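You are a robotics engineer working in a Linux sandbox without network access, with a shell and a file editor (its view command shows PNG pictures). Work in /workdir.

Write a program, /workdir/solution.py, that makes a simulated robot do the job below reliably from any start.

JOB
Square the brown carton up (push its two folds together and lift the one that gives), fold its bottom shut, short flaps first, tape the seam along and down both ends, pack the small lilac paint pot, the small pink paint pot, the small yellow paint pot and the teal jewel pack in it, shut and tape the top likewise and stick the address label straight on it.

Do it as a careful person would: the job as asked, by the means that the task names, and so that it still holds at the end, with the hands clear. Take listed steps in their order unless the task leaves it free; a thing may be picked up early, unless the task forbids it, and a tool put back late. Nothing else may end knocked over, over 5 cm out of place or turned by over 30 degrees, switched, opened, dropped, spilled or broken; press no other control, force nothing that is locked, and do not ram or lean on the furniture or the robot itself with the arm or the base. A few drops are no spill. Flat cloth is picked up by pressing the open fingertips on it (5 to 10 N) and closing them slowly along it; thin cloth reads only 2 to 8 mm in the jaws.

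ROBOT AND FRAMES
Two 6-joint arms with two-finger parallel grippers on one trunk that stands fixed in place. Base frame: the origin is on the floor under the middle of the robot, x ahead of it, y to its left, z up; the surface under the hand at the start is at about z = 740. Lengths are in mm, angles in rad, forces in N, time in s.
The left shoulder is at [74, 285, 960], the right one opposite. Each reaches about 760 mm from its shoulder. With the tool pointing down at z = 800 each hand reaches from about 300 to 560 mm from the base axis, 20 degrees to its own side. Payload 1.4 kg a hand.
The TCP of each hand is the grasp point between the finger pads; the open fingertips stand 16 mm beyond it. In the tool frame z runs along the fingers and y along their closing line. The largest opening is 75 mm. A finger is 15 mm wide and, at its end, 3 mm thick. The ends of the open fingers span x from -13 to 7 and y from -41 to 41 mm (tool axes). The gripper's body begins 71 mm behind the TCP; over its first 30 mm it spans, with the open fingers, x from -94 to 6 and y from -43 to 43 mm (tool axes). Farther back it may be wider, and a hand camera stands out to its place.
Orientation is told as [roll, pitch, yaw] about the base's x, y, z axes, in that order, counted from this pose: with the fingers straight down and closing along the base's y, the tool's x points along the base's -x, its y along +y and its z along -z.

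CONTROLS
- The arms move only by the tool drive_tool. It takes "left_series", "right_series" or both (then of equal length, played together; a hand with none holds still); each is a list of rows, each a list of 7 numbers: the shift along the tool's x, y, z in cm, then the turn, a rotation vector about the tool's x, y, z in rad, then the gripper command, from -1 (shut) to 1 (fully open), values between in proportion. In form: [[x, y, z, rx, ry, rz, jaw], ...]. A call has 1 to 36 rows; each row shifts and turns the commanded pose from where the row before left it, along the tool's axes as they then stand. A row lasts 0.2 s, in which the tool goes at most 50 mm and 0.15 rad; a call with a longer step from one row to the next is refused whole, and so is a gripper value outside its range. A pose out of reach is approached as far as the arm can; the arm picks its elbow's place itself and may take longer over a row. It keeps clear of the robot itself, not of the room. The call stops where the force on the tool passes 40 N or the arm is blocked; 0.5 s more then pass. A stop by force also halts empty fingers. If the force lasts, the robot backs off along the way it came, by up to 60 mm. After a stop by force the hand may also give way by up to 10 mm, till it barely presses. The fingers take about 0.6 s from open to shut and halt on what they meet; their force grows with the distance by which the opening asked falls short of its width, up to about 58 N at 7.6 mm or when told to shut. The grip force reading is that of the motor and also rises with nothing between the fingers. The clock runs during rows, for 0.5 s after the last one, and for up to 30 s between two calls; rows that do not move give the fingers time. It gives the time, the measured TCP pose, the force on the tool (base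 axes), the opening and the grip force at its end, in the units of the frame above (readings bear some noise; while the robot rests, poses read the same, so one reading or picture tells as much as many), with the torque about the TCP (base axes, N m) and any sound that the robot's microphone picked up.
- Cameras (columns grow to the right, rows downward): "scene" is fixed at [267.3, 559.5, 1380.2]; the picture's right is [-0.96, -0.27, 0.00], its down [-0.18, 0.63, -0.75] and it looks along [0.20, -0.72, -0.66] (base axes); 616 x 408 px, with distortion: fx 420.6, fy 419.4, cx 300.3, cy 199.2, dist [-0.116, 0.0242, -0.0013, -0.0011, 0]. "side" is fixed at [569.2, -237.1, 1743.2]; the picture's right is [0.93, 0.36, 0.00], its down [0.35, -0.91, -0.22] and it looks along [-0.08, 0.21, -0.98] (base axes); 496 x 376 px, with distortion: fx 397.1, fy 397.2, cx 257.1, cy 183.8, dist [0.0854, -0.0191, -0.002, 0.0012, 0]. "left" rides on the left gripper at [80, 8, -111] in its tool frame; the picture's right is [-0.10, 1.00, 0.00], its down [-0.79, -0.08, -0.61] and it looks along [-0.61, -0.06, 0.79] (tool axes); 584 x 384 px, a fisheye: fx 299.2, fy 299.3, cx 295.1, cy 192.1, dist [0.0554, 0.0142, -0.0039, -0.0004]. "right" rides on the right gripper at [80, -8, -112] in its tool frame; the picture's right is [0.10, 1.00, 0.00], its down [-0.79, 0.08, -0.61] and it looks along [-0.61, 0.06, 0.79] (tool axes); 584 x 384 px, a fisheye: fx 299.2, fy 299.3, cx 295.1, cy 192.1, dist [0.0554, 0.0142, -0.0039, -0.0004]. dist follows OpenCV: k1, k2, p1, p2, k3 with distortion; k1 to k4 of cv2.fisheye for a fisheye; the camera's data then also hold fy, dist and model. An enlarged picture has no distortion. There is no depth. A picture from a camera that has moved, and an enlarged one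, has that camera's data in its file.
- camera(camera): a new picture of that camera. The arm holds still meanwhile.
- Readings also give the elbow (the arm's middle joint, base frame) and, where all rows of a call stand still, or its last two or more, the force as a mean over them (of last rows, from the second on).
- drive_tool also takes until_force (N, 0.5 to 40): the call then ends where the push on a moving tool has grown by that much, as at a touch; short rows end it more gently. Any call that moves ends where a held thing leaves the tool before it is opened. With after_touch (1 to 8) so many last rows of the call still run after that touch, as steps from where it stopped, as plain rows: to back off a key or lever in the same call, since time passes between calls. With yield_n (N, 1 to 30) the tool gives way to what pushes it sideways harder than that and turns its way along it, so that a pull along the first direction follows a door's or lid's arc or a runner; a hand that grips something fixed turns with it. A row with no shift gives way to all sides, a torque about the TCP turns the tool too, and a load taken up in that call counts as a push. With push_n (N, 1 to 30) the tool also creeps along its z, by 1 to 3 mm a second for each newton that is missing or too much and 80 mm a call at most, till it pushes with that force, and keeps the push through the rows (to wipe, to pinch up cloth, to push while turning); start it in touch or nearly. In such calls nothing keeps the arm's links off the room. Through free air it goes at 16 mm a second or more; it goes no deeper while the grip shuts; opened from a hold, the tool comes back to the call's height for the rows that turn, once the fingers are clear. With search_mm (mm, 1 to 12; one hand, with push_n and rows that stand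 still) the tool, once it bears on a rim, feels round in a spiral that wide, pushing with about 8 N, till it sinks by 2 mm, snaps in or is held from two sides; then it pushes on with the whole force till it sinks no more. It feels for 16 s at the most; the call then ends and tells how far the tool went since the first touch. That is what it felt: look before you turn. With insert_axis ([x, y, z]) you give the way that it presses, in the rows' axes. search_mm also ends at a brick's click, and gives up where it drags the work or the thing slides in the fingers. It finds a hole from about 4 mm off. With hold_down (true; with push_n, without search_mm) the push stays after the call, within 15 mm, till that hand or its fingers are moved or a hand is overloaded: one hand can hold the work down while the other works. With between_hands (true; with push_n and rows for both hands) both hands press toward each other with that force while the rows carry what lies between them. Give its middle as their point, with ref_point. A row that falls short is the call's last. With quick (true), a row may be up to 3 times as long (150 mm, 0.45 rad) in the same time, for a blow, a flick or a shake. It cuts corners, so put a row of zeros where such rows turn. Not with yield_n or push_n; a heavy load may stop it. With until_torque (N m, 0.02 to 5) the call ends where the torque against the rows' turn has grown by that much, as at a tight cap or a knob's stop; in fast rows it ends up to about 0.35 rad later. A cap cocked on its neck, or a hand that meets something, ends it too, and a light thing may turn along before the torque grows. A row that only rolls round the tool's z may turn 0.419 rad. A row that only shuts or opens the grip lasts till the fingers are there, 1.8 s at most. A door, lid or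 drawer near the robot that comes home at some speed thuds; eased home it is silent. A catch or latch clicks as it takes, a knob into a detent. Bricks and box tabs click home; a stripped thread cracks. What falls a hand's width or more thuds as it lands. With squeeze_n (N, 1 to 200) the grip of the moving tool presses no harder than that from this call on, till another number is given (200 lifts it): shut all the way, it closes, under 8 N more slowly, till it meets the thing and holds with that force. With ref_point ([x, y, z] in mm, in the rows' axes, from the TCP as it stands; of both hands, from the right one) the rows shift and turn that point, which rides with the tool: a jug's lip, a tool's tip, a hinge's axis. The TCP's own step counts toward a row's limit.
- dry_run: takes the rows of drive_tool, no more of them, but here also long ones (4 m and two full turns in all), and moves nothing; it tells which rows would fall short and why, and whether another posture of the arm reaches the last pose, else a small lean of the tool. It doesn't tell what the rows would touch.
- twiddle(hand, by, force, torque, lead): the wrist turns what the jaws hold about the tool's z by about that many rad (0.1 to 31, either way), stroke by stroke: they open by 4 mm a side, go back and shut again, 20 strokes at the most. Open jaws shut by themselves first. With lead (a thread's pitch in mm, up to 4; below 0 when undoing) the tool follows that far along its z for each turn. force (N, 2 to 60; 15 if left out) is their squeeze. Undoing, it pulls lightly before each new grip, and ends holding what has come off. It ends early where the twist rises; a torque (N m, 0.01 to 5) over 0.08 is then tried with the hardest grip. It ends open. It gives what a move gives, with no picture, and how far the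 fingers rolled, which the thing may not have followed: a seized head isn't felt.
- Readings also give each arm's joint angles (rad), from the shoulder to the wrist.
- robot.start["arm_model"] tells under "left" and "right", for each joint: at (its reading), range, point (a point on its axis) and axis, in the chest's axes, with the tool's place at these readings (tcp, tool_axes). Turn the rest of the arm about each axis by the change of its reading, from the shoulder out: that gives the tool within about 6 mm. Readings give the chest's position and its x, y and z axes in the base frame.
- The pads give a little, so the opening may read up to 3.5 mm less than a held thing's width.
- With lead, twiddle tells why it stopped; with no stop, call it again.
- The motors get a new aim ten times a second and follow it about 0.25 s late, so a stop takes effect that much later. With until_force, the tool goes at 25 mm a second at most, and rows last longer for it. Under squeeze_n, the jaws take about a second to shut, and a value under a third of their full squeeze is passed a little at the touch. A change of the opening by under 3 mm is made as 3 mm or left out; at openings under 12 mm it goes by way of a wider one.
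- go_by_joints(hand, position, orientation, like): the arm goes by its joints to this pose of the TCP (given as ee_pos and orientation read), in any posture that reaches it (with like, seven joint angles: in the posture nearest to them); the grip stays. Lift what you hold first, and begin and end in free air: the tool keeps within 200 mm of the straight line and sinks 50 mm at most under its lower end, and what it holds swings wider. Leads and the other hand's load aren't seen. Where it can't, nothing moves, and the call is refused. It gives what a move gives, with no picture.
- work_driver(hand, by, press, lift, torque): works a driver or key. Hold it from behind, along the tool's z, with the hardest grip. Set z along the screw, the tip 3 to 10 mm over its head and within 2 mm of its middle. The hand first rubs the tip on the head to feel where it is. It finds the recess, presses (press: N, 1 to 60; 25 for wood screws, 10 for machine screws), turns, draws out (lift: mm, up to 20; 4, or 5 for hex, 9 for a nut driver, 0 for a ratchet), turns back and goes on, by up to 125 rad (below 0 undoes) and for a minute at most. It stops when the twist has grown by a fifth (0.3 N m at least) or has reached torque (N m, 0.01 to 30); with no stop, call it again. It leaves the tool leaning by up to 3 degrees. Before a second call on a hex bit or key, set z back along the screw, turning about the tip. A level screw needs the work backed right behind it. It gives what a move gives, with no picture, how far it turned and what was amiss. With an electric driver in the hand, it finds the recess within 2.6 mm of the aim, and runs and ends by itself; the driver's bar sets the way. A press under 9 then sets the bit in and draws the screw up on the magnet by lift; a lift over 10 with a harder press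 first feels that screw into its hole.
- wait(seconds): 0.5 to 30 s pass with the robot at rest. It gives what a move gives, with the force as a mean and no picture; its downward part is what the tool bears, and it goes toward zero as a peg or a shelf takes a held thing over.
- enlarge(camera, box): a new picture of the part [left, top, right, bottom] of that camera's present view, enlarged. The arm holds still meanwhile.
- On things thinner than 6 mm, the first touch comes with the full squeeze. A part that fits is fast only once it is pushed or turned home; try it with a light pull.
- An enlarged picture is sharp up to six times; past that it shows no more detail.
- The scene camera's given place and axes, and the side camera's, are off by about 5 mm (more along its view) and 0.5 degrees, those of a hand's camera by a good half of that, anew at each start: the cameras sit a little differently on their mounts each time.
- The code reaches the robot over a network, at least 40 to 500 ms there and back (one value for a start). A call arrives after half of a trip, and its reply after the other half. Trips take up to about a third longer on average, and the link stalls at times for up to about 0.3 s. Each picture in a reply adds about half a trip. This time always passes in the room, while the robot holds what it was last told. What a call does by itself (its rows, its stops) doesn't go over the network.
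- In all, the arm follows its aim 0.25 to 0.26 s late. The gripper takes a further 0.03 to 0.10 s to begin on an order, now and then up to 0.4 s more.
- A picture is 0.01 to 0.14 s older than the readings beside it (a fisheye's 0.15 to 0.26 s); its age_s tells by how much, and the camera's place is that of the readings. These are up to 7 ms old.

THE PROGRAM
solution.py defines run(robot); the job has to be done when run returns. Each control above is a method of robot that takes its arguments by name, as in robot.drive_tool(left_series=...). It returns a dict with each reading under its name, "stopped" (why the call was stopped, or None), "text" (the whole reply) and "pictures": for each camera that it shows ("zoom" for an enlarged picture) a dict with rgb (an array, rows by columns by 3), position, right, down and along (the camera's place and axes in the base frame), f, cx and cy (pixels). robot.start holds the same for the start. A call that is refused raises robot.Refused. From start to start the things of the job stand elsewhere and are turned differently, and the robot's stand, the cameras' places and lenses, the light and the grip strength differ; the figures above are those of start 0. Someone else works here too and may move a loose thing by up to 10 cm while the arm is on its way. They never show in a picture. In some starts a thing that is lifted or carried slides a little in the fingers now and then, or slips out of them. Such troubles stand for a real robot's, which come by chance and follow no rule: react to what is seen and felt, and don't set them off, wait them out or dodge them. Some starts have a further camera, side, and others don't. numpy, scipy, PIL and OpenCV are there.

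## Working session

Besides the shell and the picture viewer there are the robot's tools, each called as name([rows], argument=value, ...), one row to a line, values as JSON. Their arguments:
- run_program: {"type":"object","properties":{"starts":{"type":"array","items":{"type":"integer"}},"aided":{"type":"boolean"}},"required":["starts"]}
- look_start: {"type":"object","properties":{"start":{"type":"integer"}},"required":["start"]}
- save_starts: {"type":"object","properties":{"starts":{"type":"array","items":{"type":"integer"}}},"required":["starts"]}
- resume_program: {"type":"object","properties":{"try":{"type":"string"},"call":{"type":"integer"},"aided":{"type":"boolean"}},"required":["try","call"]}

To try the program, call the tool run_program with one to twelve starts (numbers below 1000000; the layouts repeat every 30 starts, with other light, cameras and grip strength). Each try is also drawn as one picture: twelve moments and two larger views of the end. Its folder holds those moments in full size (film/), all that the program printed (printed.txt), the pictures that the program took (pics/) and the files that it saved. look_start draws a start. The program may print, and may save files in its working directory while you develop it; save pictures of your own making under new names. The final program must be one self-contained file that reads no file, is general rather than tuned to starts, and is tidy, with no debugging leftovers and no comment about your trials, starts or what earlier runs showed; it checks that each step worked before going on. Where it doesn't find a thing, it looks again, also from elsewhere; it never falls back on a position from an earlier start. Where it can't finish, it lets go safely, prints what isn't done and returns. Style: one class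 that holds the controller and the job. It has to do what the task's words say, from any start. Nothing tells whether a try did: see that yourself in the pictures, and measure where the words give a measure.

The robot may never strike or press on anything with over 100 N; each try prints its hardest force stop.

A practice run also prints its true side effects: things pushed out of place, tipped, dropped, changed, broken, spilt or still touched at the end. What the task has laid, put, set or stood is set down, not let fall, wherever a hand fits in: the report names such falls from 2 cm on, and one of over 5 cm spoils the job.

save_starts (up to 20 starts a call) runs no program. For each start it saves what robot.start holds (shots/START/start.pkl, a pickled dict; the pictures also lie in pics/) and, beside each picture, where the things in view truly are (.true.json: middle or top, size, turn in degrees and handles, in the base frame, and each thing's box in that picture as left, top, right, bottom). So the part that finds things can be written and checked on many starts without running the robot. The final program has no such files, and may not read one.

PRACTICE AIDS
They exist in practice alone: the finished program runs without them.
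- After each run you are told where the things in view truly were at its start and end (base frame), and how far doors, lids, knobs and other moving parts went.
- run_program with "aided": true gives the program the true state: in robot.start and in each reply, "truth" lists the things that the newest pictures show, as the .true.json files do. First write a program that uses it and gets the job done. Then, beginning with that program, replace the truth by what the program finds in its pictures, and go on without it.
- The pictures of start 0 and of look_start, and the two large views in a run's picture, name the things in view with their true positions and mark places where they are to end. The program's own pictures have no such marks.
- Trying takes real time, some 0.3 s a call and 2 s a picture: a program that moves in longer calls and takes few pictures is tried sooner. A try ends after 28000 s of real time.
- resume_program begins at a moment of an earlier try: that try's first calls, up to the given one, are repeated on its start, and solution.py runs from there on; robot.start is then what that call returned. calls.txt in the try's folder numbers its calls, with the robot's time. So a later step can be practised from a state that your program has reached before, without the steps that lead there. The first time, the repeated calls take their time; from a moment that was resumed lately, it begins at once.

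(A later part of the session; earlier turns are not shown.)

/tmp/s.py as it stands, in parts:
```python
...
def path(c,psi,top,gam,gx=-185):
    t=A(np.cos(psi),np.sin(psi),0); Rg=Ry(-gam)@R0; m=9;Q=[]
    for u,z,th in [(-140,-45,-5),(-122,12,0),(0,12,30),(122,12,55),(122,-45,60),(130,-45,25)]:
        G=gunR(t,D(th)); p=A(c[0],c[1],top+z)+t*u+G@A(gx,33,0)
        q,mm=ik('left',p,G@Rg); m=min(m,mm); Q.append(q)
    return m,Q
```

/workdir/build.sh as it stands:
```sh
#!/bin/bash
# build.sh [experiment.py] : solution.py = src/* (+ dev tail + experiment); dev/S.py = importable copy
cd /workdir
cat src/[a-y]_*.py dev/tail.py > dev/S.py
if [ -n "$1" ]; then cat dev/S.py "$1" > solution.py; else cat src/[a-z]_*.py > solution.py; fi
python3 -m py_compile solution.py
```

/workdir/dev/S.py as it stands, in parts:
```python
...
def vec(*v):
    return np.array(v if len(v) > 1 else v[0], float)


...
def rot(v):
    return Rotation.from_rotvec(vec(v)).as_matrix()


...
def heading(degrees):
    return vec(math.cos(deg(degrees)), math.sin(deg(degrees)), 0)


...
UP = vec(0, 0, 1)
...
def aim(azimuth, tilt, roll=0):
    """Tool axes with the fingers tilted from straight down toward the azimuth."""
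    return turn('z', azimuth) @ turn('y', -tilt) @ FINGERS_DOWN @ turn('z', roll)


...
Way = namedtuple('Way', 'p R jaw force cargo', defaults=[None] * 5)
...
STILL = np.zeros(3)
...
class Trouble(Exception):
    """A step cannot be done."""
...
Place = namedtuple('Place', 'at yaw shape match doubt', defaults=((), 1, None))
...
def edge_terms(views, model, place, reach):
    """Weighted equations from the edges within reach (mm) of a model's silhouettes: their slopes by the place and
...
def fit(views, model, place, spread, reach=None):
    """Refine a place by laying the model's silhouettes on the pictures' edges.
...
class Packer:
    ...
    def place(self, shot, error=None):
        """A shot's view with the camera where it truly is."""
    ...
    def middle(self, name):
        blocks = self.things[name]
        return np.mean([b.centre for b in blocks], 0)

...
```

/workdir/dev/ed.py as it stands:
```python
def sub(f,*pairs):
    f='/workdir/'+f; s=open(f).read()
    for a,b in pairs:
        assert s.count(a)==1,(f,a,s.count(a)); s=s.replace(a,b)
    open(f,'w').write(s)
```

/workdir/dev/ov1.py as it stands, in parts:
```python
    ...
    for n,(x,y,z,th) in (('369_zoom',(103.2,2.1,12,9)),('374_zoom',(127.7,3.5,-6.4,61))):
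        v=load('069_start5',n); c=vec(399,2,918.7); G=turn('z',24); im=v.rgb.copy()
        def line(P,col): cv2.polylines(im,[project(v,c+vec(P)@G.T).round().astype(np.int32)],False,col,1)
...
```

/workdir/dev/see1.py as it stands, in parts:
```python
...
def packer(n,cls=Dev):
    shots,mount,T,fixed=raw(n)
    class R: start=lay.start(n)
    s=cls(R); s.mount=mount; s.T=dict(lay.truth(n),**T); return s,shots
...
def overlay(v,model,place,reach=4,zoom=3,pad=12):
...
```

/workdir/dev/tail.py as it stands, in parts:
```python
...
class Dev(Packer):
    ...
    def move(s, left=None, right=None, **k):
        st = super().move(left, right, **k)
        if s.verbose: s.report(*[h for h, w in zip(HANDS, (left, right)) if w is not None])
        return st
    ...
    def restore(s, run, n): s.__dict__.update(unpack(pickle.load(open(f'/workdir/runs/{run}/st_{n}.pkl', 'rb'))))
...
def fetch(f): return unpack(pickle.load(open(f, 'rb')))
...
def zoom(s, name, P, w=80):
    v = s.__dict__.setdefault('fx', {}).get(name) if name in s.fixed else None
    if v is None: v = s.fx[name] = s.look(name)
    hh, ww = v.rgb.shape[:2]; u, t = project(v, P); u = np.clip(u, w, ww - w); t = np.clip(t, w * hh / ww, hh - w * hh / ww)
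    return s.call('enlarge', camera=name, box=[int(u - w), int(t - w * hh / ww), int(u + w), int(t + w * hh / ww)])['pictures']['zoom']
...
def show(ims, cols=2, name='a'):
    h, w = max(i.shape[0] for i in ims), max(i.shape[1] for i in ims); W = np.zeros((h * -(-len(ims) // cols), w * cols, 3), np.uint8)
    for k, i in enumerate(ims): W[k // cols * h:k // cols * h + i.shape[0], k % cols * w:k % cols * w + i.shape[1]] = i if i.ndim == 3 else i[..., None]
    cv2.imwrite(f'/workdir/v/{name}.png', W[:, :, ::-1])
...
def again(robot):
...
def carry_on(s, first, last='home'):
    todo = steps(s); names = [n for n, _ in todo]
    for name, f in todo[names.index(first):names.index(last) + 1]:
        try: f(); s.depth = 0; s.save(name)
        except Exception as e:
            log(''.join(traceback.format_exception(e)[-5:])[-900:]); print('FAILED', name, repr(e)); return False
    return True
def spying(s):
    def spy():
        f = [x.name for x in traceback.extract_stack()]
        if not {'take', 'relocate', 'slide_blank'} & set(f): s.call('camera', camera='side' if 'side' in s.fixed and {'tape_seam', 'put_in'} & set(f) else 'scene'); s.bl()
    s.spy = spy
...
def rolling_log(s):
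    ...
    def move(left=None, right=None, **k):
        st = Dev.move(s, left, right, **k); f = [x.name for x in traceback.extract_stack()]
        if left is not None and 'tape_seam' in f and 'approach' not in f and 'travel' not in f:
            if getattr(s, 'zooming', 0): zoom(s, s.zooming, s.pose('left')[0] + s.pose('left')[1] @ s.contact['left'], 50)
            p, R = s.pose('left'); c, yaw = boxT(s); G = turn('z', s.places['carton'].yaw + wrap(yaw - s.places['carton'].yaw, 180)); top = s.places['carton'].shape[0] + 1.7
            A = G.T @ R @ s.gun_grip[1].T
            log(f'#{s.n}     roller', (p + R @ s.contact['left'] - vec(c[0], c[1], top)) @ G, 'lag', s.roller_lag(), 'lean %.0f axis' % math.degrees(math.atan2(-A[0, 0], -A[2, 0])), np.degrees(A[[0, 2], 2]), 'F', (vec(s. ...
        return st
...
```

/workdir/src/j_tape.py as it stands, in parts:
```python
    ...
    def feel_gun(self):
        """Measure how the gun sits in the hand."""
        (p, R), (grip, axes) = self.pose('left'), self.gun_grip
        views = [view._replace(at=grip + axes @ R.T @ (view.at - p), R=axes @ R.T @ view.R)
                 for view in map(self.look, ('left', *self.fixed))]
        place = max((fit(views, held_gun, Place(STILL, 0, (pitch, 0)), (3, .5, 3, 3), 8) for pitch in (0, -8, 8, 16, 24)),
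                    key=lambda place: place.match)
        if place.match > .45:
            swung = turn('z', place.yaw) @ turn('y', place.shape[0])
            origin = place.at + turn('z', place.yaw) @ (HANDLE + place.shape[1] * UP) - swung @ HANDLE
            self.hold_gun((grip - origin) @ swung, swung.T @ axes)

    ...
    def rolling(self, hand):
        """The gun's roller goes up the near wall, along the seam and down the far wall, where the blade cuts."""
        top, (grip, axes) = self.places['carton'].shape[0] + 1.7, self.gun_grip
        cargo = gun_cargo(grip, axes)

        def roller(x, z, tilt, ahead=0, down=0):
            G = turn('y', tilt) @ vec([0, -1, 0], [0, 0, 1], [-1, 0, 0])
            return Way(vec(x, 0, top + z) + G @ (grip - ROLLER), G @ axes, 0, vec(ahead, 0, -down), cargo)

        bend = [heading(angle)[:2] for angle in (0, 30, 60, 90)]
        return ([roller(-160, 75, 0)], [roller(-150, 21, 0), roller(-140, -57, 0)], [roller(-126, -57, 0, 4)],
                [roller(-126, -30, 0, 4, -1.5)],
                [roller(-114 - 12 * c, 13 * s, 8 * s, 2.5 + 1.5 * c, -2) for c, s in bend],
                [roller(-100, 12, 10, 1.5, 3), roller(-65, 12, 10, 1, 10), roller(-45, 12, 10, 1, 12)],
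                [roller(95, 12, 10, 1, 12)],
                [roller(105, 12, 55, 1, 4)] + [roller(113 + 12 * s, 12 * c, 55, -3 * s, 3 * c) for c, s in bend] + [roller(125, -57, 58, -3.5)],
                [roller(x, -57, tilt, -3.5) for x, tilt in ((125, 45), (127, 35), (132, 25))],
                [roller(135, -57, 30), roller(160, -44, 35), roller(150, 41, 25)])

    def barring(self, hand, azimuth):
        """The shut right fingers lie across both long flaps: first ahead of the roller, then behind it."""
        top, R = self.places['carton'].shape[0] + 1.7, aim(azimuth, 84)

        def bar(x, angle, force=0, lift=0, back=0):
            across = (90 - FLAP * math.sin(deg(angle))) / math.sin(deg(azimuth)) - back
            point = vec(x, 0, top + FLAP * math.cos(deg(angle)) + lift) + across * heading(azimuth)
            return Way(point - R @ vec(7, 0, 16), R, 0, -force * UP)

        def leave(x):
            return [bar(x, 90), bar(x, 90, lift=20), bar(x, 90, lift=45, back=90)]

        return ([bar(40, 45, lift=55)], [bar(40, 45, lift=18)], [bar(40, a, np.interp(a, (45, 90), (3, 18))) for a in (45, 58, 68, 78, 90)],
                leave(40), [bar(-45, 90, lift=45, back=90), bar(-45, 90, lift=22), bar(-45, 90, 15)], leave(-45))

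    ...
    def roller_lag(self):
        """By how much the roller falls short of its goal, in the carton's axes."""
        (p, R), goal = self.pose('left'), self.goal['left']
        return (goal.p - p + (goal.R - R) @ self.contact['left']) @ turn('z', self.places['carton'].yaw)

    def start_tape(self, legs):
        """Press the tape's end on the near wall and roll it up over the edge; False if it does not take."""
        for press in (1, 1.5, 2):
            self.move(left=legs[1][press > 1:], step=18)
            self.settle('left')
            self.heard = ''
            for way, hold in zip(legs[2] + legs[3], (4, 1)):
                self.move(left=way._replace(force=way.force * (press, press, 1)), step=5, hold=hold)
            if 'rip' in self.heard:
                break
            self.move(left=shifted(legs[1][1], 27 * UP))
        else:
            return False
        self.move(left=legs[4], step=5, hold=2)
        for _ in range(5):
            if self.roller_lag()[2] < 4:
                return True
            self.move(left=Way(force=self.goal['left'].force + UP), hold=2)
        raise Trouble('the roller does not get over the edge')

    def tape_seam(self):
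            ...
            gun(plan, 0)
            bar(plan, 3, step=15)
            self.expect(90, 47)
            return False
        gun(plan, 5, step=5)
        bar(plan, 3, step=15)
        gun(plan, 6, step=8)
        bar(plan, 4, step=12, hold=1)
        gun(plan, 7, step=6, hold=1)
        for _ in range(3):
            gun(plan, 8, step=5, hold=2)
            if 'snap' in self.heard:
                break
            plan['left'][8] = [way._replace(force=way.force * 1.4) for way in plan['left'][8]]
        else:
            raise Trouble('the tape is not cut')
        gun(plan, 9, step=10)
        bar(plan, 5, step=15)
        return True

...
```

View /workdir/v/a.png

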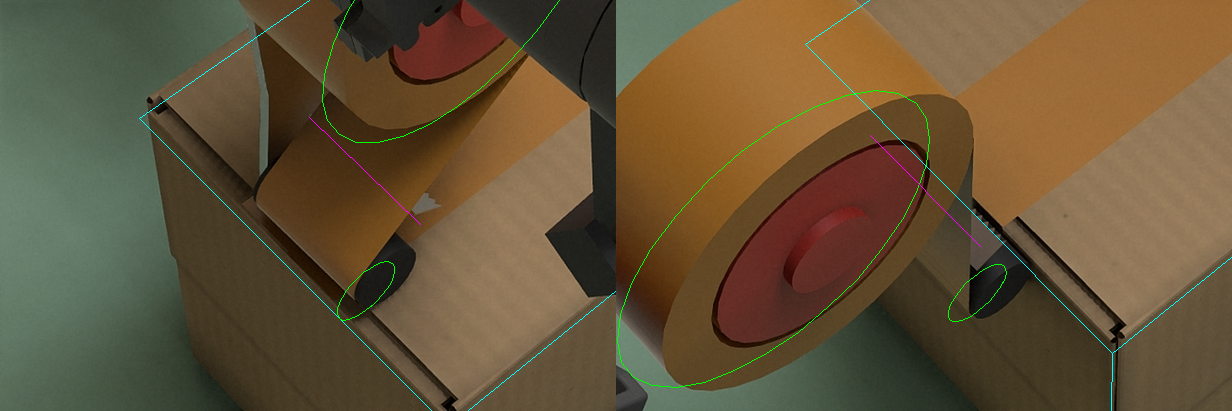

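```bash
cd /workdir/v; export OMP_NUM_THREADS=1 OPENBLAS_NUM_THREADS=1; sed -n 1,182p ../src/b_see.py; cat ../dev/see1.py | sed -n 1,63p | cut -c1-220
```

```text
# ---------------------------------------------------------------- finding things

# Log red/green and log blue/green of each colour, counted from the table's, and how far they may be off.
COLOURS = {'green': (0, 0, .11, .09), 'brown': (.42, -.2, .19, .19), 'lilac': (.38, .6, .25, .28),
           'pink': (.88, .48, .32, .24), 'yellow': (.33, -1.5, .25, .8), 'teal': (-.8, .17, .55, .2),
           'red': (1.05, .08, .42, .22), 'plain': (.18, .11, .12, .12)}
MAP_LOW, MAP_STEP, MAP_SIZE = vec(80, -620), 4, (250, 330)
MAP = grid(vec(*MAP_LOW, 0), vec(0, MAP_STEP, 0), vec(MAP_STEP, 0, 0), *MAP_SIZE[::-1])
Place = namedtuple('Place', 'at yaw shape match doubt', defaults=((), 1, None))


def tints(rgb):
    logs = np.log(cv2.GaussianBlur(rgb.astype(np.float32), (0, 0), .6) + 3)
    return np.dstack([logs[..., 0] - logs[..., 1], logs[..., 2] - logs[..., 1], logs[..., 1]])


def table_tint(pictures):
    pixels = np.vstack([tints(rgb)[::4, ::4].reshape(-1, 3) for rgb in pictures])
    return np.median(pixels[(abs(pixels[:, 0] + .25) < .15) & (pixels[:, 1] < -.02) & (pixels[:, 2] > 4)], 0).astype(np.float32)


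def likeness(tint, colour):
    """How much (0 to 1) each pixel is of a colour; 'dark' and 'white' are kinds of plain."""
    if colour in ('dark', 'white'):
        light = np.clip(tint[..., 2] / .3 + 2.5, 0, 1)
        return (1 - light) * likeness(tint * .5 + (.09, .055, 0), 'plain') if colour == 'dark' else light * likeness(tint, 'plain')
    red, blue, by_red, by_blue = COLOURS[colour]
    like = np.clip(2 - 1.5 * np.hypot((tint[..., 0] - red) / by_red, (tint[..., 1] - blue) / by_blue), 0, 1)
    return like if colour not in ('green', 'brown') else like * np.clip(tint[..., 2] / .2 + 7, 0, 1)


def in_view(view, points, pixels):
    inside = (pixels >= 1).all(-1) & (pixels < vec(view.rgb.shape[1::-1]) - 2).all(-1)
    return inside & (unit(points - view.at) @ view.R[:, 2] > .3)


def votes(views, colour, z):
    """A map of the plane at height z: positive where the views show the colour, negative where they show another."""
    points, total, weight = MAP + z * UP, 0, .5
    for view in views:
        pixels = project(view, points)
        tint, seen = lookup(view.tint, pixels), in_view(view, points, pixels)
        like = likeness(tint, colour)
        other = np.maximum(likeness(tint, 'green'), .4 * (1 - likeness(tint, 'dark'))) * (1 - like)
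        total, weight = total + seen * (like - other), weight + seen * (like + other)
    return (total / weight).astype(np.float32)


def scout(views, marks, yaws, allowed):
    """The likeliest places for a pattern of (colour, height, points) among the allowed cells of the map."""
    maps = [np.pad(votes(views, colour, z), 100, constant_values=-1) for colour, z, _ in marks]
    scores = np.zeros((len(yaws), *MAP_SIZE), np.float32)
    for yaw, score in zip(yaws, scores):
        for plane, (_, _, points) in zip(maps, marks):
            for i, j in (vec(points) @ turn('z', yaw)[:2, :2].T / MAP_STEP + 100.5).astype(int):
                score += plane[i:i + MAP_SIZE[0], j:j + MAP_SIZE[1]] / len(points) / len(marks)
    best = np.where(allowed, scores.max(0), -1)
    for _ in range(3):
        cell = np.unravel_index(best.argmax(), MAP_SIZE)
        yield Place(MAP[cell], yaws[scores[:, cell[0], cell[1]].argmax()], (), best[cell])
        best[norm(MAP - MAP[cell]) < 70] = -1


def outline(faces):
    """Points all round each face (faces by points by 3)."""
    count = max(1, 40 // faces.shape[1])
    shares = ((np.arange(count) + .5) / count)[:, None]
    sides = faces[:, :, None] + (np.roll(faces, -1, 1) - faces)[:, :, None] * shares
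    return sides.reshape(len(faces), -1, 3)


def edges(view, colour, faces, reach):
    """Where the picture has the silhouette of some faces: which outline points show, their normals, and by how
    many pixels the edge lies outside of each (nan where there is none)."""
    points, corners = outline(faces), project(view, faces)
    pixels, count = project(view, points), points.shape[1] // faces.shape[1]
    along = (project(view, points + np.repeat(np.roll(faces, -1, 1) - faces, count, 1) * .01) - pixels) * 100 / count
    spaced = np.diff((np.cumsum(norm(along), 1) / 4).astype(int), axis=1, prepend=0) > 0
    mask = np.zeros(view.rgb.shape[:2], np.uint8)
    for ends, sides in zip(corners, pixels.reshape(*corners.shape[:2], count, 2)):
        ring = np.concatenate([ends[:, None], sides], 1).reshape(-1, 2)
        cv2.fillPoly(mask, [np.round(ring * 8).astype(np.int32)], 1, shift=3)
    mask = cv2.morphologyEx(mask, cv2.MORPH_CLOSE, disc(3))
    normals = unit(along + 1e-9)[..., ::-1] * (1, -1)
    side = (lookup(mask, pixels - 2.5 * normals, cv2.INTER_NEAREST).astype(int)
            - lookup(mask, pixels + 2.5 * normals, cv2.INTER_NEAREST))
    shown = spaced & (side != 0) & in_view(view, points, pixels + 4 * normals) & in_view(view, points, pixels - 4 * normals)
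    normals = (normals * side[..., None])[shown]
    if not shown.any():
        return shown, normals, np.zeros(0)
    steps = np.arange(-reach - 3, reach + 4)
    line = pixels[shown][:, None] + normals[:, None] * steps[:, None]
    tint = lookup(view.tint, line)
    like = likeness(tint, colour)
    hidden = likeness(tint, 'dark') * (colour != 'white') + ~in_view(view, points[shown][:, None], line)
    window = np.lib.stride_tricks.sliding_window_view(like, 7, 1)
    drop = (window[..., :3].sum(-1) - window[..., 4:].sum(-1)) / 3
    best = (drop - .3 * abs(steps[3:-3]) / reach).argmax(1)
    rows = np.arange(len(best))
    rgb = lookup(view.rgb, line)[rows[:, None], best[:, None] + np.arange(7)].astype(float)
    change = (np.diff(rgb, axis=1) * (rgb[:, 5:] - rgb[:, :2]).mean(1, keepdims=True)).sum(-1).clip(0) ** 2 + 1e-6
    offsets = steps[best] + change @ (np.arange(6) + .5) / change.sum(1)
    offsets[(drop[rows, best] < .4) | (hidden[rows, best + 5] + hidden[rows, best + 6] > .6)] = np.nan
    clear = hidden[:, reach:reach + 7].sum(1) < 1
    if colour != 'white':
        clear &= likeness(tint[:, :reach + 2], 'white').mean(1) < .7
    shown[shown] = clear
    return shown, normals[clear], offsets[clear]


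def nudged(place, step):
    """A place moved by a step in x, y, yaw and the numbers of its shape."""
    return place._replace(at=place.at + vec(*step[:2], 0), yaw=place.yaw + step[2], shape=vec(place.shape) + step[3:])


def posed(model, place):
    return [(colour, faces @ turn('z', place.yaw).T + place.at) for colour, faces in model(*place.shape)]


def edge_terms(views, model, place, reach):
    """Weighted equations from the edges within reach (mm) of a model's silhouettes: their slopes by the place and
    by their view's pose, their offsets and their views; last, the share of the outline that lies on edges."""
    count = 3 + len(place.shape)
    rows, misses = [np.zeros((0, count + 8))], [np.full(1, np.nan)]
    others = [posed(model, nudged(place, step)) for step in np.eye(count) * .01]
    for k, (colour, faces) in enumerate(posed(model, place)):
        points = outline(faces)
        moves = vec([outline(other[k][1]) - points for other in others]) * 100
        for index, view in enumerate(views):
            scale = view.f[0] / norm(points.mean((0, 1)) - view.at)
            pixels = int(np.clip(reach * scale, 2, 24))
            shown, normals, offsets = edges(view, colour, faces, pixels)
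            found = np.isfinite(offsets)
            misses.append(offsets / max(1, 1.5 * scale))
            if found.any():
                at, offsets = points[shown][found], offsets[found]
                shifted = project(view, at + np.eye(3)[:, None] * .1) - project(view, at)
                slope = (shifted * normals[found]).sum(-1).T * 10
                weight = 1 / np.sqrt((1 + (3 * offsets / pixels) ** 2) * (1 + len(at) / 20)) / max(1, pixels / 4)
                terms = np.c_[(moves[:, shown][:, found] * slope).sum(-1).T, -slope, np.cross(slope, at - view.at), offsets]
                rows.append(np.c_[terms * weight[:, None], np.full(len(at), index)])
    rows = np.vstack(rows)
    return rows[:, :count], rows[:, count:-2], rows[:, -2], rows[:, -1].astype(int), np.mean(abs(np.concatenate(misses)) < 2)


def fit(views, model, place, spread, reach=None):
    """Refine a place by laying the model's silhouettes on the pictures' edges.

    model(*shape) gives (colour, faces) pairs in the thing's frame; spread is how far x and y, the yaw and each
    number of the shape may be off.
    """
    spread, moved = vec(spread[0], *spread), 0
    for share in (1, 1, .7, .5, .35, .25, 0, 0):
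        own, _, offsets, _, match = edge_terms(views, model, place, max(3, (reach or 1.5 * spread[0]) * share))
        doubt = np.linalg.inv(own.T @ own + np.diag(spread ** -2))
        step = doubt @ (own.T @ offsets - moved / spread ** 2)
        place, moved = nudged(place, step), moved + step
    return place._replace(match=match, doubt=np.sqrt(np.diag(doubt)))


def ring(radius, x=0, y=0, count=12):
    angles = np.arange(count) * 2 * math.pi / count
    return np.c_[x + radius * np.cos(angles), y + radius * np.sin(angles)]


def lattice(xs, ys):
    return vec(list(itertools.product(xs, ys)))


def flat(points, z):
    return np.c_[points, np.full(len(points), z)][None]


def slab(x0, x1, y0, y1, low, high):
    """The faces of a box."""
    plan = [(x0, y0), (x1, y0), (x1, y1), (x0, y1)]
    sides = [[(*a, low), (*b, low), (*b, high), (*a, high)] for a, b in zip(plan, plan[1:] + plan[:1])]
    return np.vstack([flat(plan, high), sides])


LENGTH, WIDTH, HEIGHT, FLAP, BOARD = 220, 150, 101, 76, 3.5      # the carton's inside, and its flaps
RIM = {'bottom': TABLE + FLAP + HEIGHT, 'top': TABLE + 2 + HEIGHT}      # of the long flaps' hinges, by the end that is up
from S import *
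import lay,glob
def raw(n): return fetch(sorted(glob.glob(f'/workdir/runs/*_start{n}/shots.pkl'))[-1])
def packer(n,cls=Dev):
    shots,mount,T,fixed=raw(n)
    class R: start=lay.start(n)
    s=cls(R); s.mount=mount; s.T=dict(lay.truth(n),**T); return s,shots
def load(n):
    "bundle-adjusted packer (cached)"
    f=f'/workdir/v/cal{n}.pkl'; s,shots=packer(n)
    if os.path.exists(f): s.__dict__.update(fetch(f)); return s,shots
    s.calibrate(shots); keep(f[:-4],{k:v for k,v in s.__dict__.items() if k not in('robot','reply')}); return s,shots
def classes(v):
    C=dict(green=(0,140,0),brown=(200,120,40),lilac=(160,100,255),pink=(255,80,200),yellow=(255,255,0),teal=(0,220,220),red=(255,0,0),white=(255,255,255),dark=(60,60,120))
    return np.clip(sum(likeness(v.tint,k)[...,None]*vec(c) for k,c in C.items()),0,255).astype(np.uint8)
def tr(T,name):
    if name=='tape gun':
        t=T['red tape gun']; G=turn('z',t['yaw']); return vec(t['centre'])+G@vec(141.5,-50,0),t['yaw']
    if name=='label': t=T['address label']; return vec(t['centre']),t['yaw']+90
    if name=='blank': t=T['brown carton']; return vec(t['centre']),t['yaw']+180
    t=[v for k,v in T.items() if k.endswith(name.replace(' pot',' paint pot'))][0]; return vec(t['centre']),t['yaw']
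def pmap(f,xs):
    import multiprocessing as mp
    with mp.Pool(os.cpu_count()) as p: return p.map(f,xs,1)
LAYS=[int(f.split('start')[1].split('/')[0]) for f in glob.glob('/workdir/runs/*/shots.pkl')]; LAYS=sorted({n for n in LAYS if n<30})
def mapped(n,cls=Dev):
    s,shots=packer(n,cls); s.__dict__.update(fetch(f'/workdir/v/map{n}.pkl')); return s,shots
def overlay(v,model,place,reach=4,zoom=3,pad=12):
    "crop of a view with model outline (blue) and found edges (yellow)"
    parts=posed(model,place); px=np.vstack([project(v,outline(f)).reshape(-1,2) for _,f in parts]); lo=np.clip(px.min(0)-pad,0,vec(v.rgb.shape[1::-1])-20).astype(int); hi=np.clip(px.max(0)+pad,lo+20,v.rgb.shape[1::-1]).a
    zoom=min(zoom,420/(hi-lo).max()); im=cv2.resize(v.rgb[lo[1]:hi[1],lo[0]:hi[0]],None,fx=zoom,fy=zoom,interpolation=cv2.INTER_CUBIC); P=lambda p:tuple(((p-lo+.5)*zoom).astype(int))
    for c,f in parts:
        shown,nrm,off=edges(v,c,f,reach)
        for p,k,o in zip(project(v,outline(f))[shown],nrm,off):
            cv2.circle(im,P(p),1,(0,80,255),-1)
            if np.isfinite(o): cv2.circle(im,P(p+k*o),1,(255,255,0),-1)
    return im
def best(views,model,place,cnt):
    by=edge_terms(views,model,place,4)[3]; k=np.bincount(by,minlength=len(views))/vec([norm(v.at-place.at-760*UP) for v in views]); return [views[i] for i in np.argsort(-k)[:cnt]]
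def plan_view(s,extra=(),spheres=None,k=2.6,title=''):
    "top view, robot at the bottom"
    W,H=int(1300/k),int(900/k); im=np.full((H,W,3),255,np.uint8); P=lambda p:(int((680-p[1])/k),int((900-p[0])/k))
    G=turn('z',s.table.yaw); cv2.fillPoly(im,[np.int32([P(s.table.at+G@vec(x,y,0)) for x,y in((0,0),(900,0),(900,s.table.shape[0]),(0,s.table.shape[0]))])],(215,235,215))
    def box(b,c): cv2.polylines(im,[np.int32([P(b.centre+b.R@(b.half*(x,y,0))) for x,y in((1,1),(1,-1),(-1,-1),(-1,1))])],True,c,1)
    C={'blank':(160,90,20),'carton':(160,90,20),'tape gun':(255,0,0),'lilac pot':(150,90,255),'pink pot':(255,60,200),'yellow pot':(200,170,0),'jewel pack':(0,170,170)}
    if spheres is not None:
        for q in spheres[spheres[:,2]-spheres[:,3]<820]: cv2.circle(im,P(q),max(1,int(q[3]/k)),(170,170,255),-1)
    for n,bs in s.things.items():
        for b in bs[:1] if n=='card' else bs: box(b,C.get(n,(0,0,0)))
    box(CHEST,(120,120,120))
    for b in extra: box(b,(0,0,255))
    for h in HANDS: cv2.circle(im,P(BASE[h]),int(50/k),(0,0,0),1)
    cv2.drawMarker(im,P(WORK),(0,0,0),0,8); cv2.putText(im,str(title),(4,14),0,.5,(0,0,0)); return im
def why(s,h,legs,ignore):
    "worst item of each leg"
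    names=['table','chest','shoulder']+([] if HANDS[h=='left'] in ignore else ['arm'])+[n for n,bs in s.things.items() if n not in ignore for b in bs]; o=[]
    for leg in legs:
        w=[]
        for k,way in enumerate(leg):
            q,m=s.solve(h,way); g=s.gaps(h,q,way,ignore); j=int(np.argmin(np.minimum(q-Q_MIN,Q_MAX-q)))
            w+=[(g.min(),f'{names[g.argmin()][:4]}@{k}'),(100*m,f'j{j}@{k}' if abs(min((q-Q_MIN).min(),(Q_MAX-q).min())-m)<1e-6 else f'reach@{k}')]
        o.append('%.0f:%s'%min(w))
    return ' '.join(o)
```

```bash
cd /workdir/v; export OMP_NUM_THREADS=1 OPENBLAS_NUM_THREADS=1; ls ../runs/067_start5/views | tail -16 | tr '\n' ' '; cat > t.py <<'E'
import sys; sys.path.insert(0,'../dev')
from see1 import *
ims=[]
for run,ns,st in (('067_start5',('310_left','311_scene','312_side'),266),('069_start5',('301_left','302_scene','303_side'),299)):
    s,_=packer(5); s.restore(run,st)
    vs=[fetch(f'../runs/{run}/views/{n}.pkl')[0] for n in ns]
    o,A=s.mount['left']; e=s.error['left']
    R=vs[0].R@(A@rot(e[15:18])).T; p=vs[0].at-R@(o+e[12:15])
    grip,axes=vec(-195.2,33,765.1),aim(180,0)
    views=[v._replace(at=grip+axes@R.T@(v.at-p),R=axes@R.T@v.R) for v in vs]
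    for pitch in (0,-8,8):
        pl=fit(views,held_gun,Place(STILL,0,(pitch,0)),(3,.5,3,3),8); print(run,pitch,pl.at,pl.yaw,pl.shape,pl.match,pl.doubt,[round(edge_terms([v],held_gun,pl,3)[4],2) for v in views])
    pl=fit(views,held_gun,Place(STILL,0,(0,0)),(3,.5,3,3),8)
    ims+=[overlay(v,held_gun,pl) for v in views]
show(ims,3)
E
python3 t.py; sed -n '/def look/,/^    def survey/p' ../src/d_calib.py | head -40
```

```text
297_scene.pkl 298_side.pkl 299_left.pkl 310_left.pkl 311_scene.pkl 312_side.pkl 315_scene.pkl 316_side.pkl 322_scene.pkl 323_side.pkl 324_right.pkl 338_left.pkl 339_scene.pkl 340_side.pkl 343_scene.pkl 344_side.pkl 067_start5 0 [4.3 0.8 0. ] 0.1201523007896576 [1.2 3.8] 0.4530386740331492 [0.4 0.7 0.2 0.4 0.6] [np.float64(0.43), np.float64(0.64), np.float64(0.11)]
067_start5 -8 [4.6 0.7 0. ] 0.05208474640620642 [0.5 2.9] 0.42328042328042326 [0.4 0.7 0.2 0.5 0.7] [np.float64(0.45), np.float64(0.67), np.float64(0.15)]
067_start5 8 [3.1 2.  0. ] 0.4198846272287723 [2.7 3.2] 0.42780748663101603 [0.4 0.7 0.2 0.5 0.7] [np.float64(0.41), np.float64(0.63), np.float64(0.08)]
069_start5 0 [5.  0.7 0. ] -0.049512565244410583 [0.9 4.5] 0.441025641025641 [0.4 0.8 0.2 0.4 0.6] [np.float64(0.46), np.float64(0.71), np.float64(0.11)]
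069_start5 -8 [5.6 1.5 0. ] 0.2298324362795235 [-0.3  2.5] 0.3804878048780488 [0.4 0.7 0.2 0.5 0.8] [np.float64(0.47), np.float64(0.53), np.float64(0.16)]
069_start5 8 [3.2 2.1 0. ] 0.33896346458314386 [3.5 4.1] 0.4375 [0.4 0.8 0.2 0.6 0.8] [np.float64(0.5), np.float64(0.59), np.float64(0.17)]
    def look(self, name):
        return self.place(self.tinted(self.snap(name)))

    def survey(self):
```

View /workdir/v/a.png

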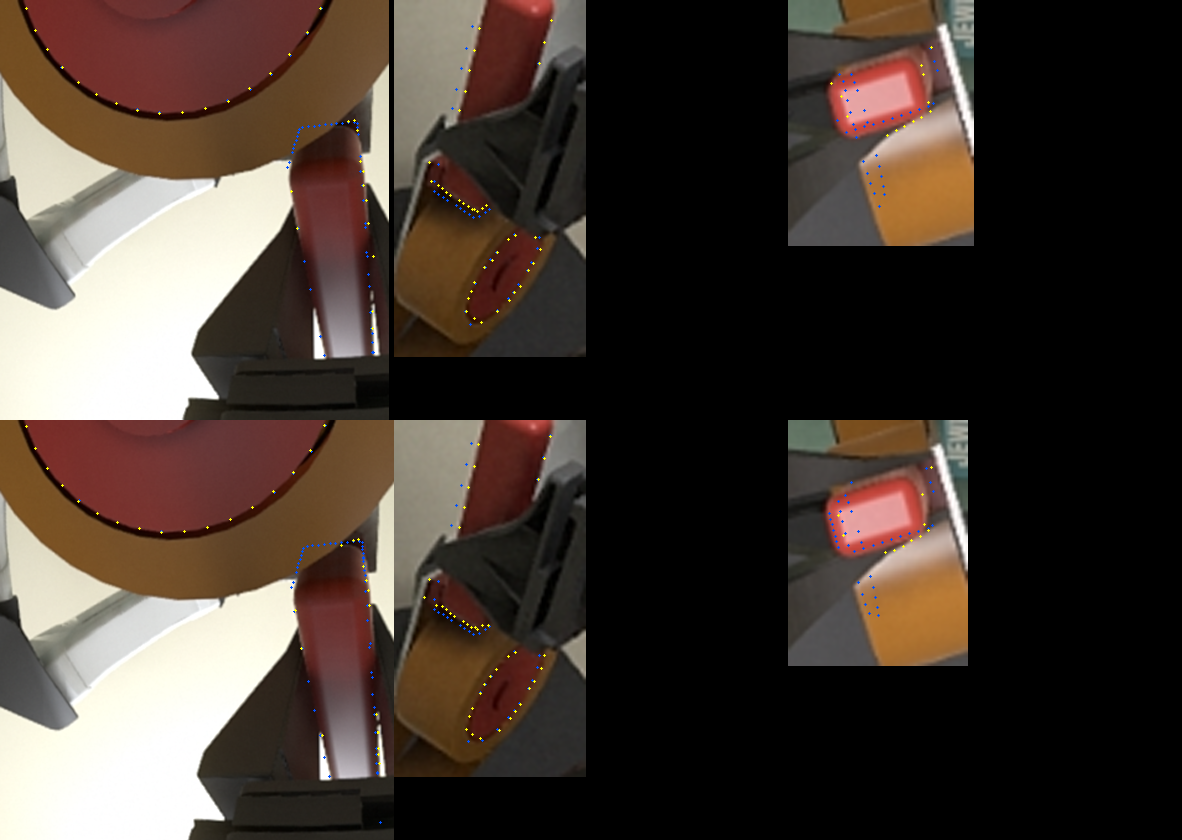

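```bash
cd /workdir; python3 - <<'E'
import sys; sys.path.insert(0,'dev')
from ed import sub
sub('src/j_tape.py',
("        if place.match > .45:\n","        if place.match > .3:\n"),
("""        bend = [heading(angle)[:2] for angle in (0, 30, 60, 90)]
""",""),
("""                [roller(-126, -30, 0, 4, -1.5)],
                [roller(-114 - 12 * c, 13 * s, 8 * s, 2.5 + 1.5 * c, -2) for c, s in bend],
                [roller(-100, 12, 10, 1.5, 3), roller(-65, 12, 10, 1, 10), roller(-45, 12, 10, 1, 12)],
                [roller(95, 12, 10, 1, 12)],
                [roller(105, 12, 55, 1, 4)] + [roller(113 + 12 * s, 12 * c, 55, -3 * s, 3 * c) for c, s in bend] + [roller(125, -57, 58, -3.5)],
""","""                [roller(-126, -24, 0, 4)], [roller(-126, -5, 0, 1.5), roller(-125, 14, 3, .5), roller(-106, 16, 8, .5)],
                [roller(-100, 12, 10, .5, 4), roller(-65, 12, 10, .5, 10), roller(-45, 12, 10, .5, 12)],
                [roller(92, 12, 10, .5, 12)],
                [roller(102, 12, 55, .5, 4), roller(118, 12, 55, .5, 1.5), roller(134, 4, 55), roller(134, -20, 56)],
                [roller(125, -24, 56, -2), roller(125, -57, 58, -3.5)],
"""),
("""        self.move(left=legs[4], step=5, hold=2)
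        for _ in range(5):
            if self.roller_lag()[2] < 4:
                return True
            self.move(left=Way(force=self.goal['left'].force + UP), hold=2)
        raise Trouble('the roller does not get over the edge')
""","""        self.round_edge(legs[4], 1)
        return True

    def round_edge(self, ways, sense):
        \"\"\"Take the roller up (1) or down (-1) round an edge of the carton, and see that it gets there.\"\"\"
        self.move(left=ways, step=6, hold=2)
        for _ in range(6):
            if self.roller_lag()[2] * sense < 7:
                return
            push = sense * UP - min(sense, 0) * .7 * heading(self.places['carton'].yaw)
            self.move(left=Way(force=self.goal['left'].force + .8 * push), hold=2)
        raise Trouble('the roller does not get round the edge')
"""),
("""        gun(plan, 7, step=6, hold=1)
        for _ in range(3):
            gun(plan, 8, step=5, hold=2)
            if 'snap' in self.heard:
                break
            plan['left'][8] = [way._replace(force=way.force * 1.4) for way in plan['left'][8]]
        else:
            raise Trouble('the tape is not cut')
        gun(plan, 9, step=10)
""","""        self.round_edge(plan['left'][7], -1)
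        gun(plan, 8, step=5, hold=1)
        for press in (1, 1.4, 2):
            self.move(left=[way._replace(force=way.force * press) for way in plan['left'][9]], step=5, hold=2)
            if 'snap' in self.heard:
                break
        else:
            raise Trouble('the tape is not cut')
        gun(plan, 10, step=10)
"""),
("aim(azimuth, 84)","aim(azimuth, 86)"))
E
cat > x/e3.py <<'E'
def run(robot):
    s=again(robot); rolling_log(s); s.zooming='scene'
    if carry_on(s,'tape1','tape1'):
        zoom(s,'scene',s.middle('carton'),80); s.zooming=0; spying(s); carry_on(s,'flip','pack')
E
./build.sh x/e3.py
```

```text
(no output)
```

resume_program(try="069_start5", call=299, aided=true)

```text
start 5: the program ran to its end; ended at 1063 s after 224 calls; force stops 0; side effects: small lilac paint pot was let fall 3 cm into its place; picture: runs/070_start5/film.png
truly, at the start (base frame, mm): brown carton middle [497.0, 46.0, 742.0], turned -98.0 degrees; small lilac paint pot middle [520.0, -411.0, 759.0], turned -120.0 degrees; brown carton inside top [453.0, 53.0, 818.0], turned -98.0 degrees; small pink paint pot middle [468.0, -244.0, 759.0], turned -13.0 degrees; small yellow paint pot middle [339.0, -269.0, 759.0], turned -89.0 degrees; teal jewel pack middle [257.0, -114.0, 753.0], turned 6.0 degrees; address label middle [554.0, -297.0, 815.0], turned -83.0 degrees; brown carton front bottom flap middle [409.0, 59.0, 742.0], turned to 0.0 degrees (shut 90.0, open 0.0); brown carton left bottom flap middle [418.0, 93.0, 748.0], turned to 0.0 degrees (shut 90.0, open 0.0); brown carton back bottom flap middle [387.0, -89.0, 751.0], turned to 0.0 degrees (shut 90.0, open 0.0); brown carton left wall middle [502.0, 81.0, 748.0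], turned to 2.0 degrees (shut 90.0, open 0.0); brown carton back wall middle [475.0, -102.0, 751.0], turned to 178.0 degrees (shut 90.0, open 0.0); label feeder middle [580.0, -294.0, 777.0], turned -83.0 degrees; brown carton back top flap middle [563.0, -115.0, 751.0], turned to 0.0 degrees (shut 90.0, open 0.0); brown carton left top flap middle [586.0, 69.0, 748.0], turned to 0.0 degrees (shut 90.0, open 0.0); brown carton front top flap middle [585.0, 34.0, 742.0], turned to 0.0 degrees (shut 90.0, open 0.0)
truly, at the end (base frame, mm): brown carton middle [296.0, 10.0, 792.0], turned 47.0 degrees; small lilac paint pot middle [331.0, -3.0, 763.0], turned -6.0 degrees; brown carton inside top [352.0, -43.0, 748.0], turned 47.0 degrees; small pink paint pot middle [413.0, -459.0, 759.0], turned -60.0 degrees; small yellow paint pot middle [354.0, -343.0, 759.0], turned -103.0 degrees; teal jewel pack middle [412.0, -239.0, 753.0], turned -43.0 degrees; address label middle [554.0, -297.0, 815.0], turned -82.0 degrees; label feeder middle [580.0, -294.0, 777.0], turned -82.0 degrees; red tape gun middle [316.0, 346.0, 769.0], turned 68.0 degrees; brown carton left wall middle [277.0, -123.0, 792.0], turned to 88.4 degrees (shut 90.0, open 0.0); brown carton left top flap middle [277.0, -122.0, 877.0], turned to 1.0 degrees (shut 90.0, open 0.0); brown carton back wall middle [411.0, -92.0, 792.0], turned to 91.6 degrees (shut 90.0, open 0.0); brown carton back top flap middle [410.0, -92.0, 881.0], turned to 0.6 degrees (shut 90.0, open 0.0); brown carton left bottom flap middle [302.0, -94.0, 747.0], turned to 92.6 degrees (shut 90.0, open 0.0); brown carton back bottom flap middle [383.0, -66.0, 742.0], turned to 90.3 degrees (shut 90.0, open 0.0); brown carton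 front top flap middle [296.0, 10.0, 881.0], turned to 0.5 degrees (shut 90.0, open 0.0)
truly, parts that move: brown carton front bottom flap turns from 90 (shut) to 0 (open) degrees: 0 at the start, 0 to 90.6 on the way, 90.4 at the end; brown carton left bottom flap turns from 90 (shut) to 0 (open) degrees: 0 at the start, 0 to 97 on the way, 92.6 at the end; brown carton back bottom flap turns from 90 (shut) to 0 (open) degrees: 0 at the start, 0 to 90.5 on the way, 90.3 at the end; brown carton left wall turns from 90 (shut) to 0 (open) degrees: 2 at the start, 2 to 88.4 on the way, 88.4 at the end; brown carton back wall turns from 90 (shut) to 0 (open) degrees: 178 at the start, 91.6 to 178 on the way, 91.6 at the end; brown carton back top flap turns from 90 (shut) to 0 (open) degrees: 0 at the start, 0 to 3 on the way, 0.6 at the end; brown carton left top flap turns from 90 (shut) to 0 (open) degrees: 0 at the start, 0 to 1.1 on the way, 1 at the end; brown carton front top flap turns from 90 (shut) to 0 (open) degrees: 0 at the start, -1.5 to 0.6 on the way, 0.5 at the end
saved tape1 353
saved flip 380
FAILED pack Trouble('the pink pot does not come up')
```

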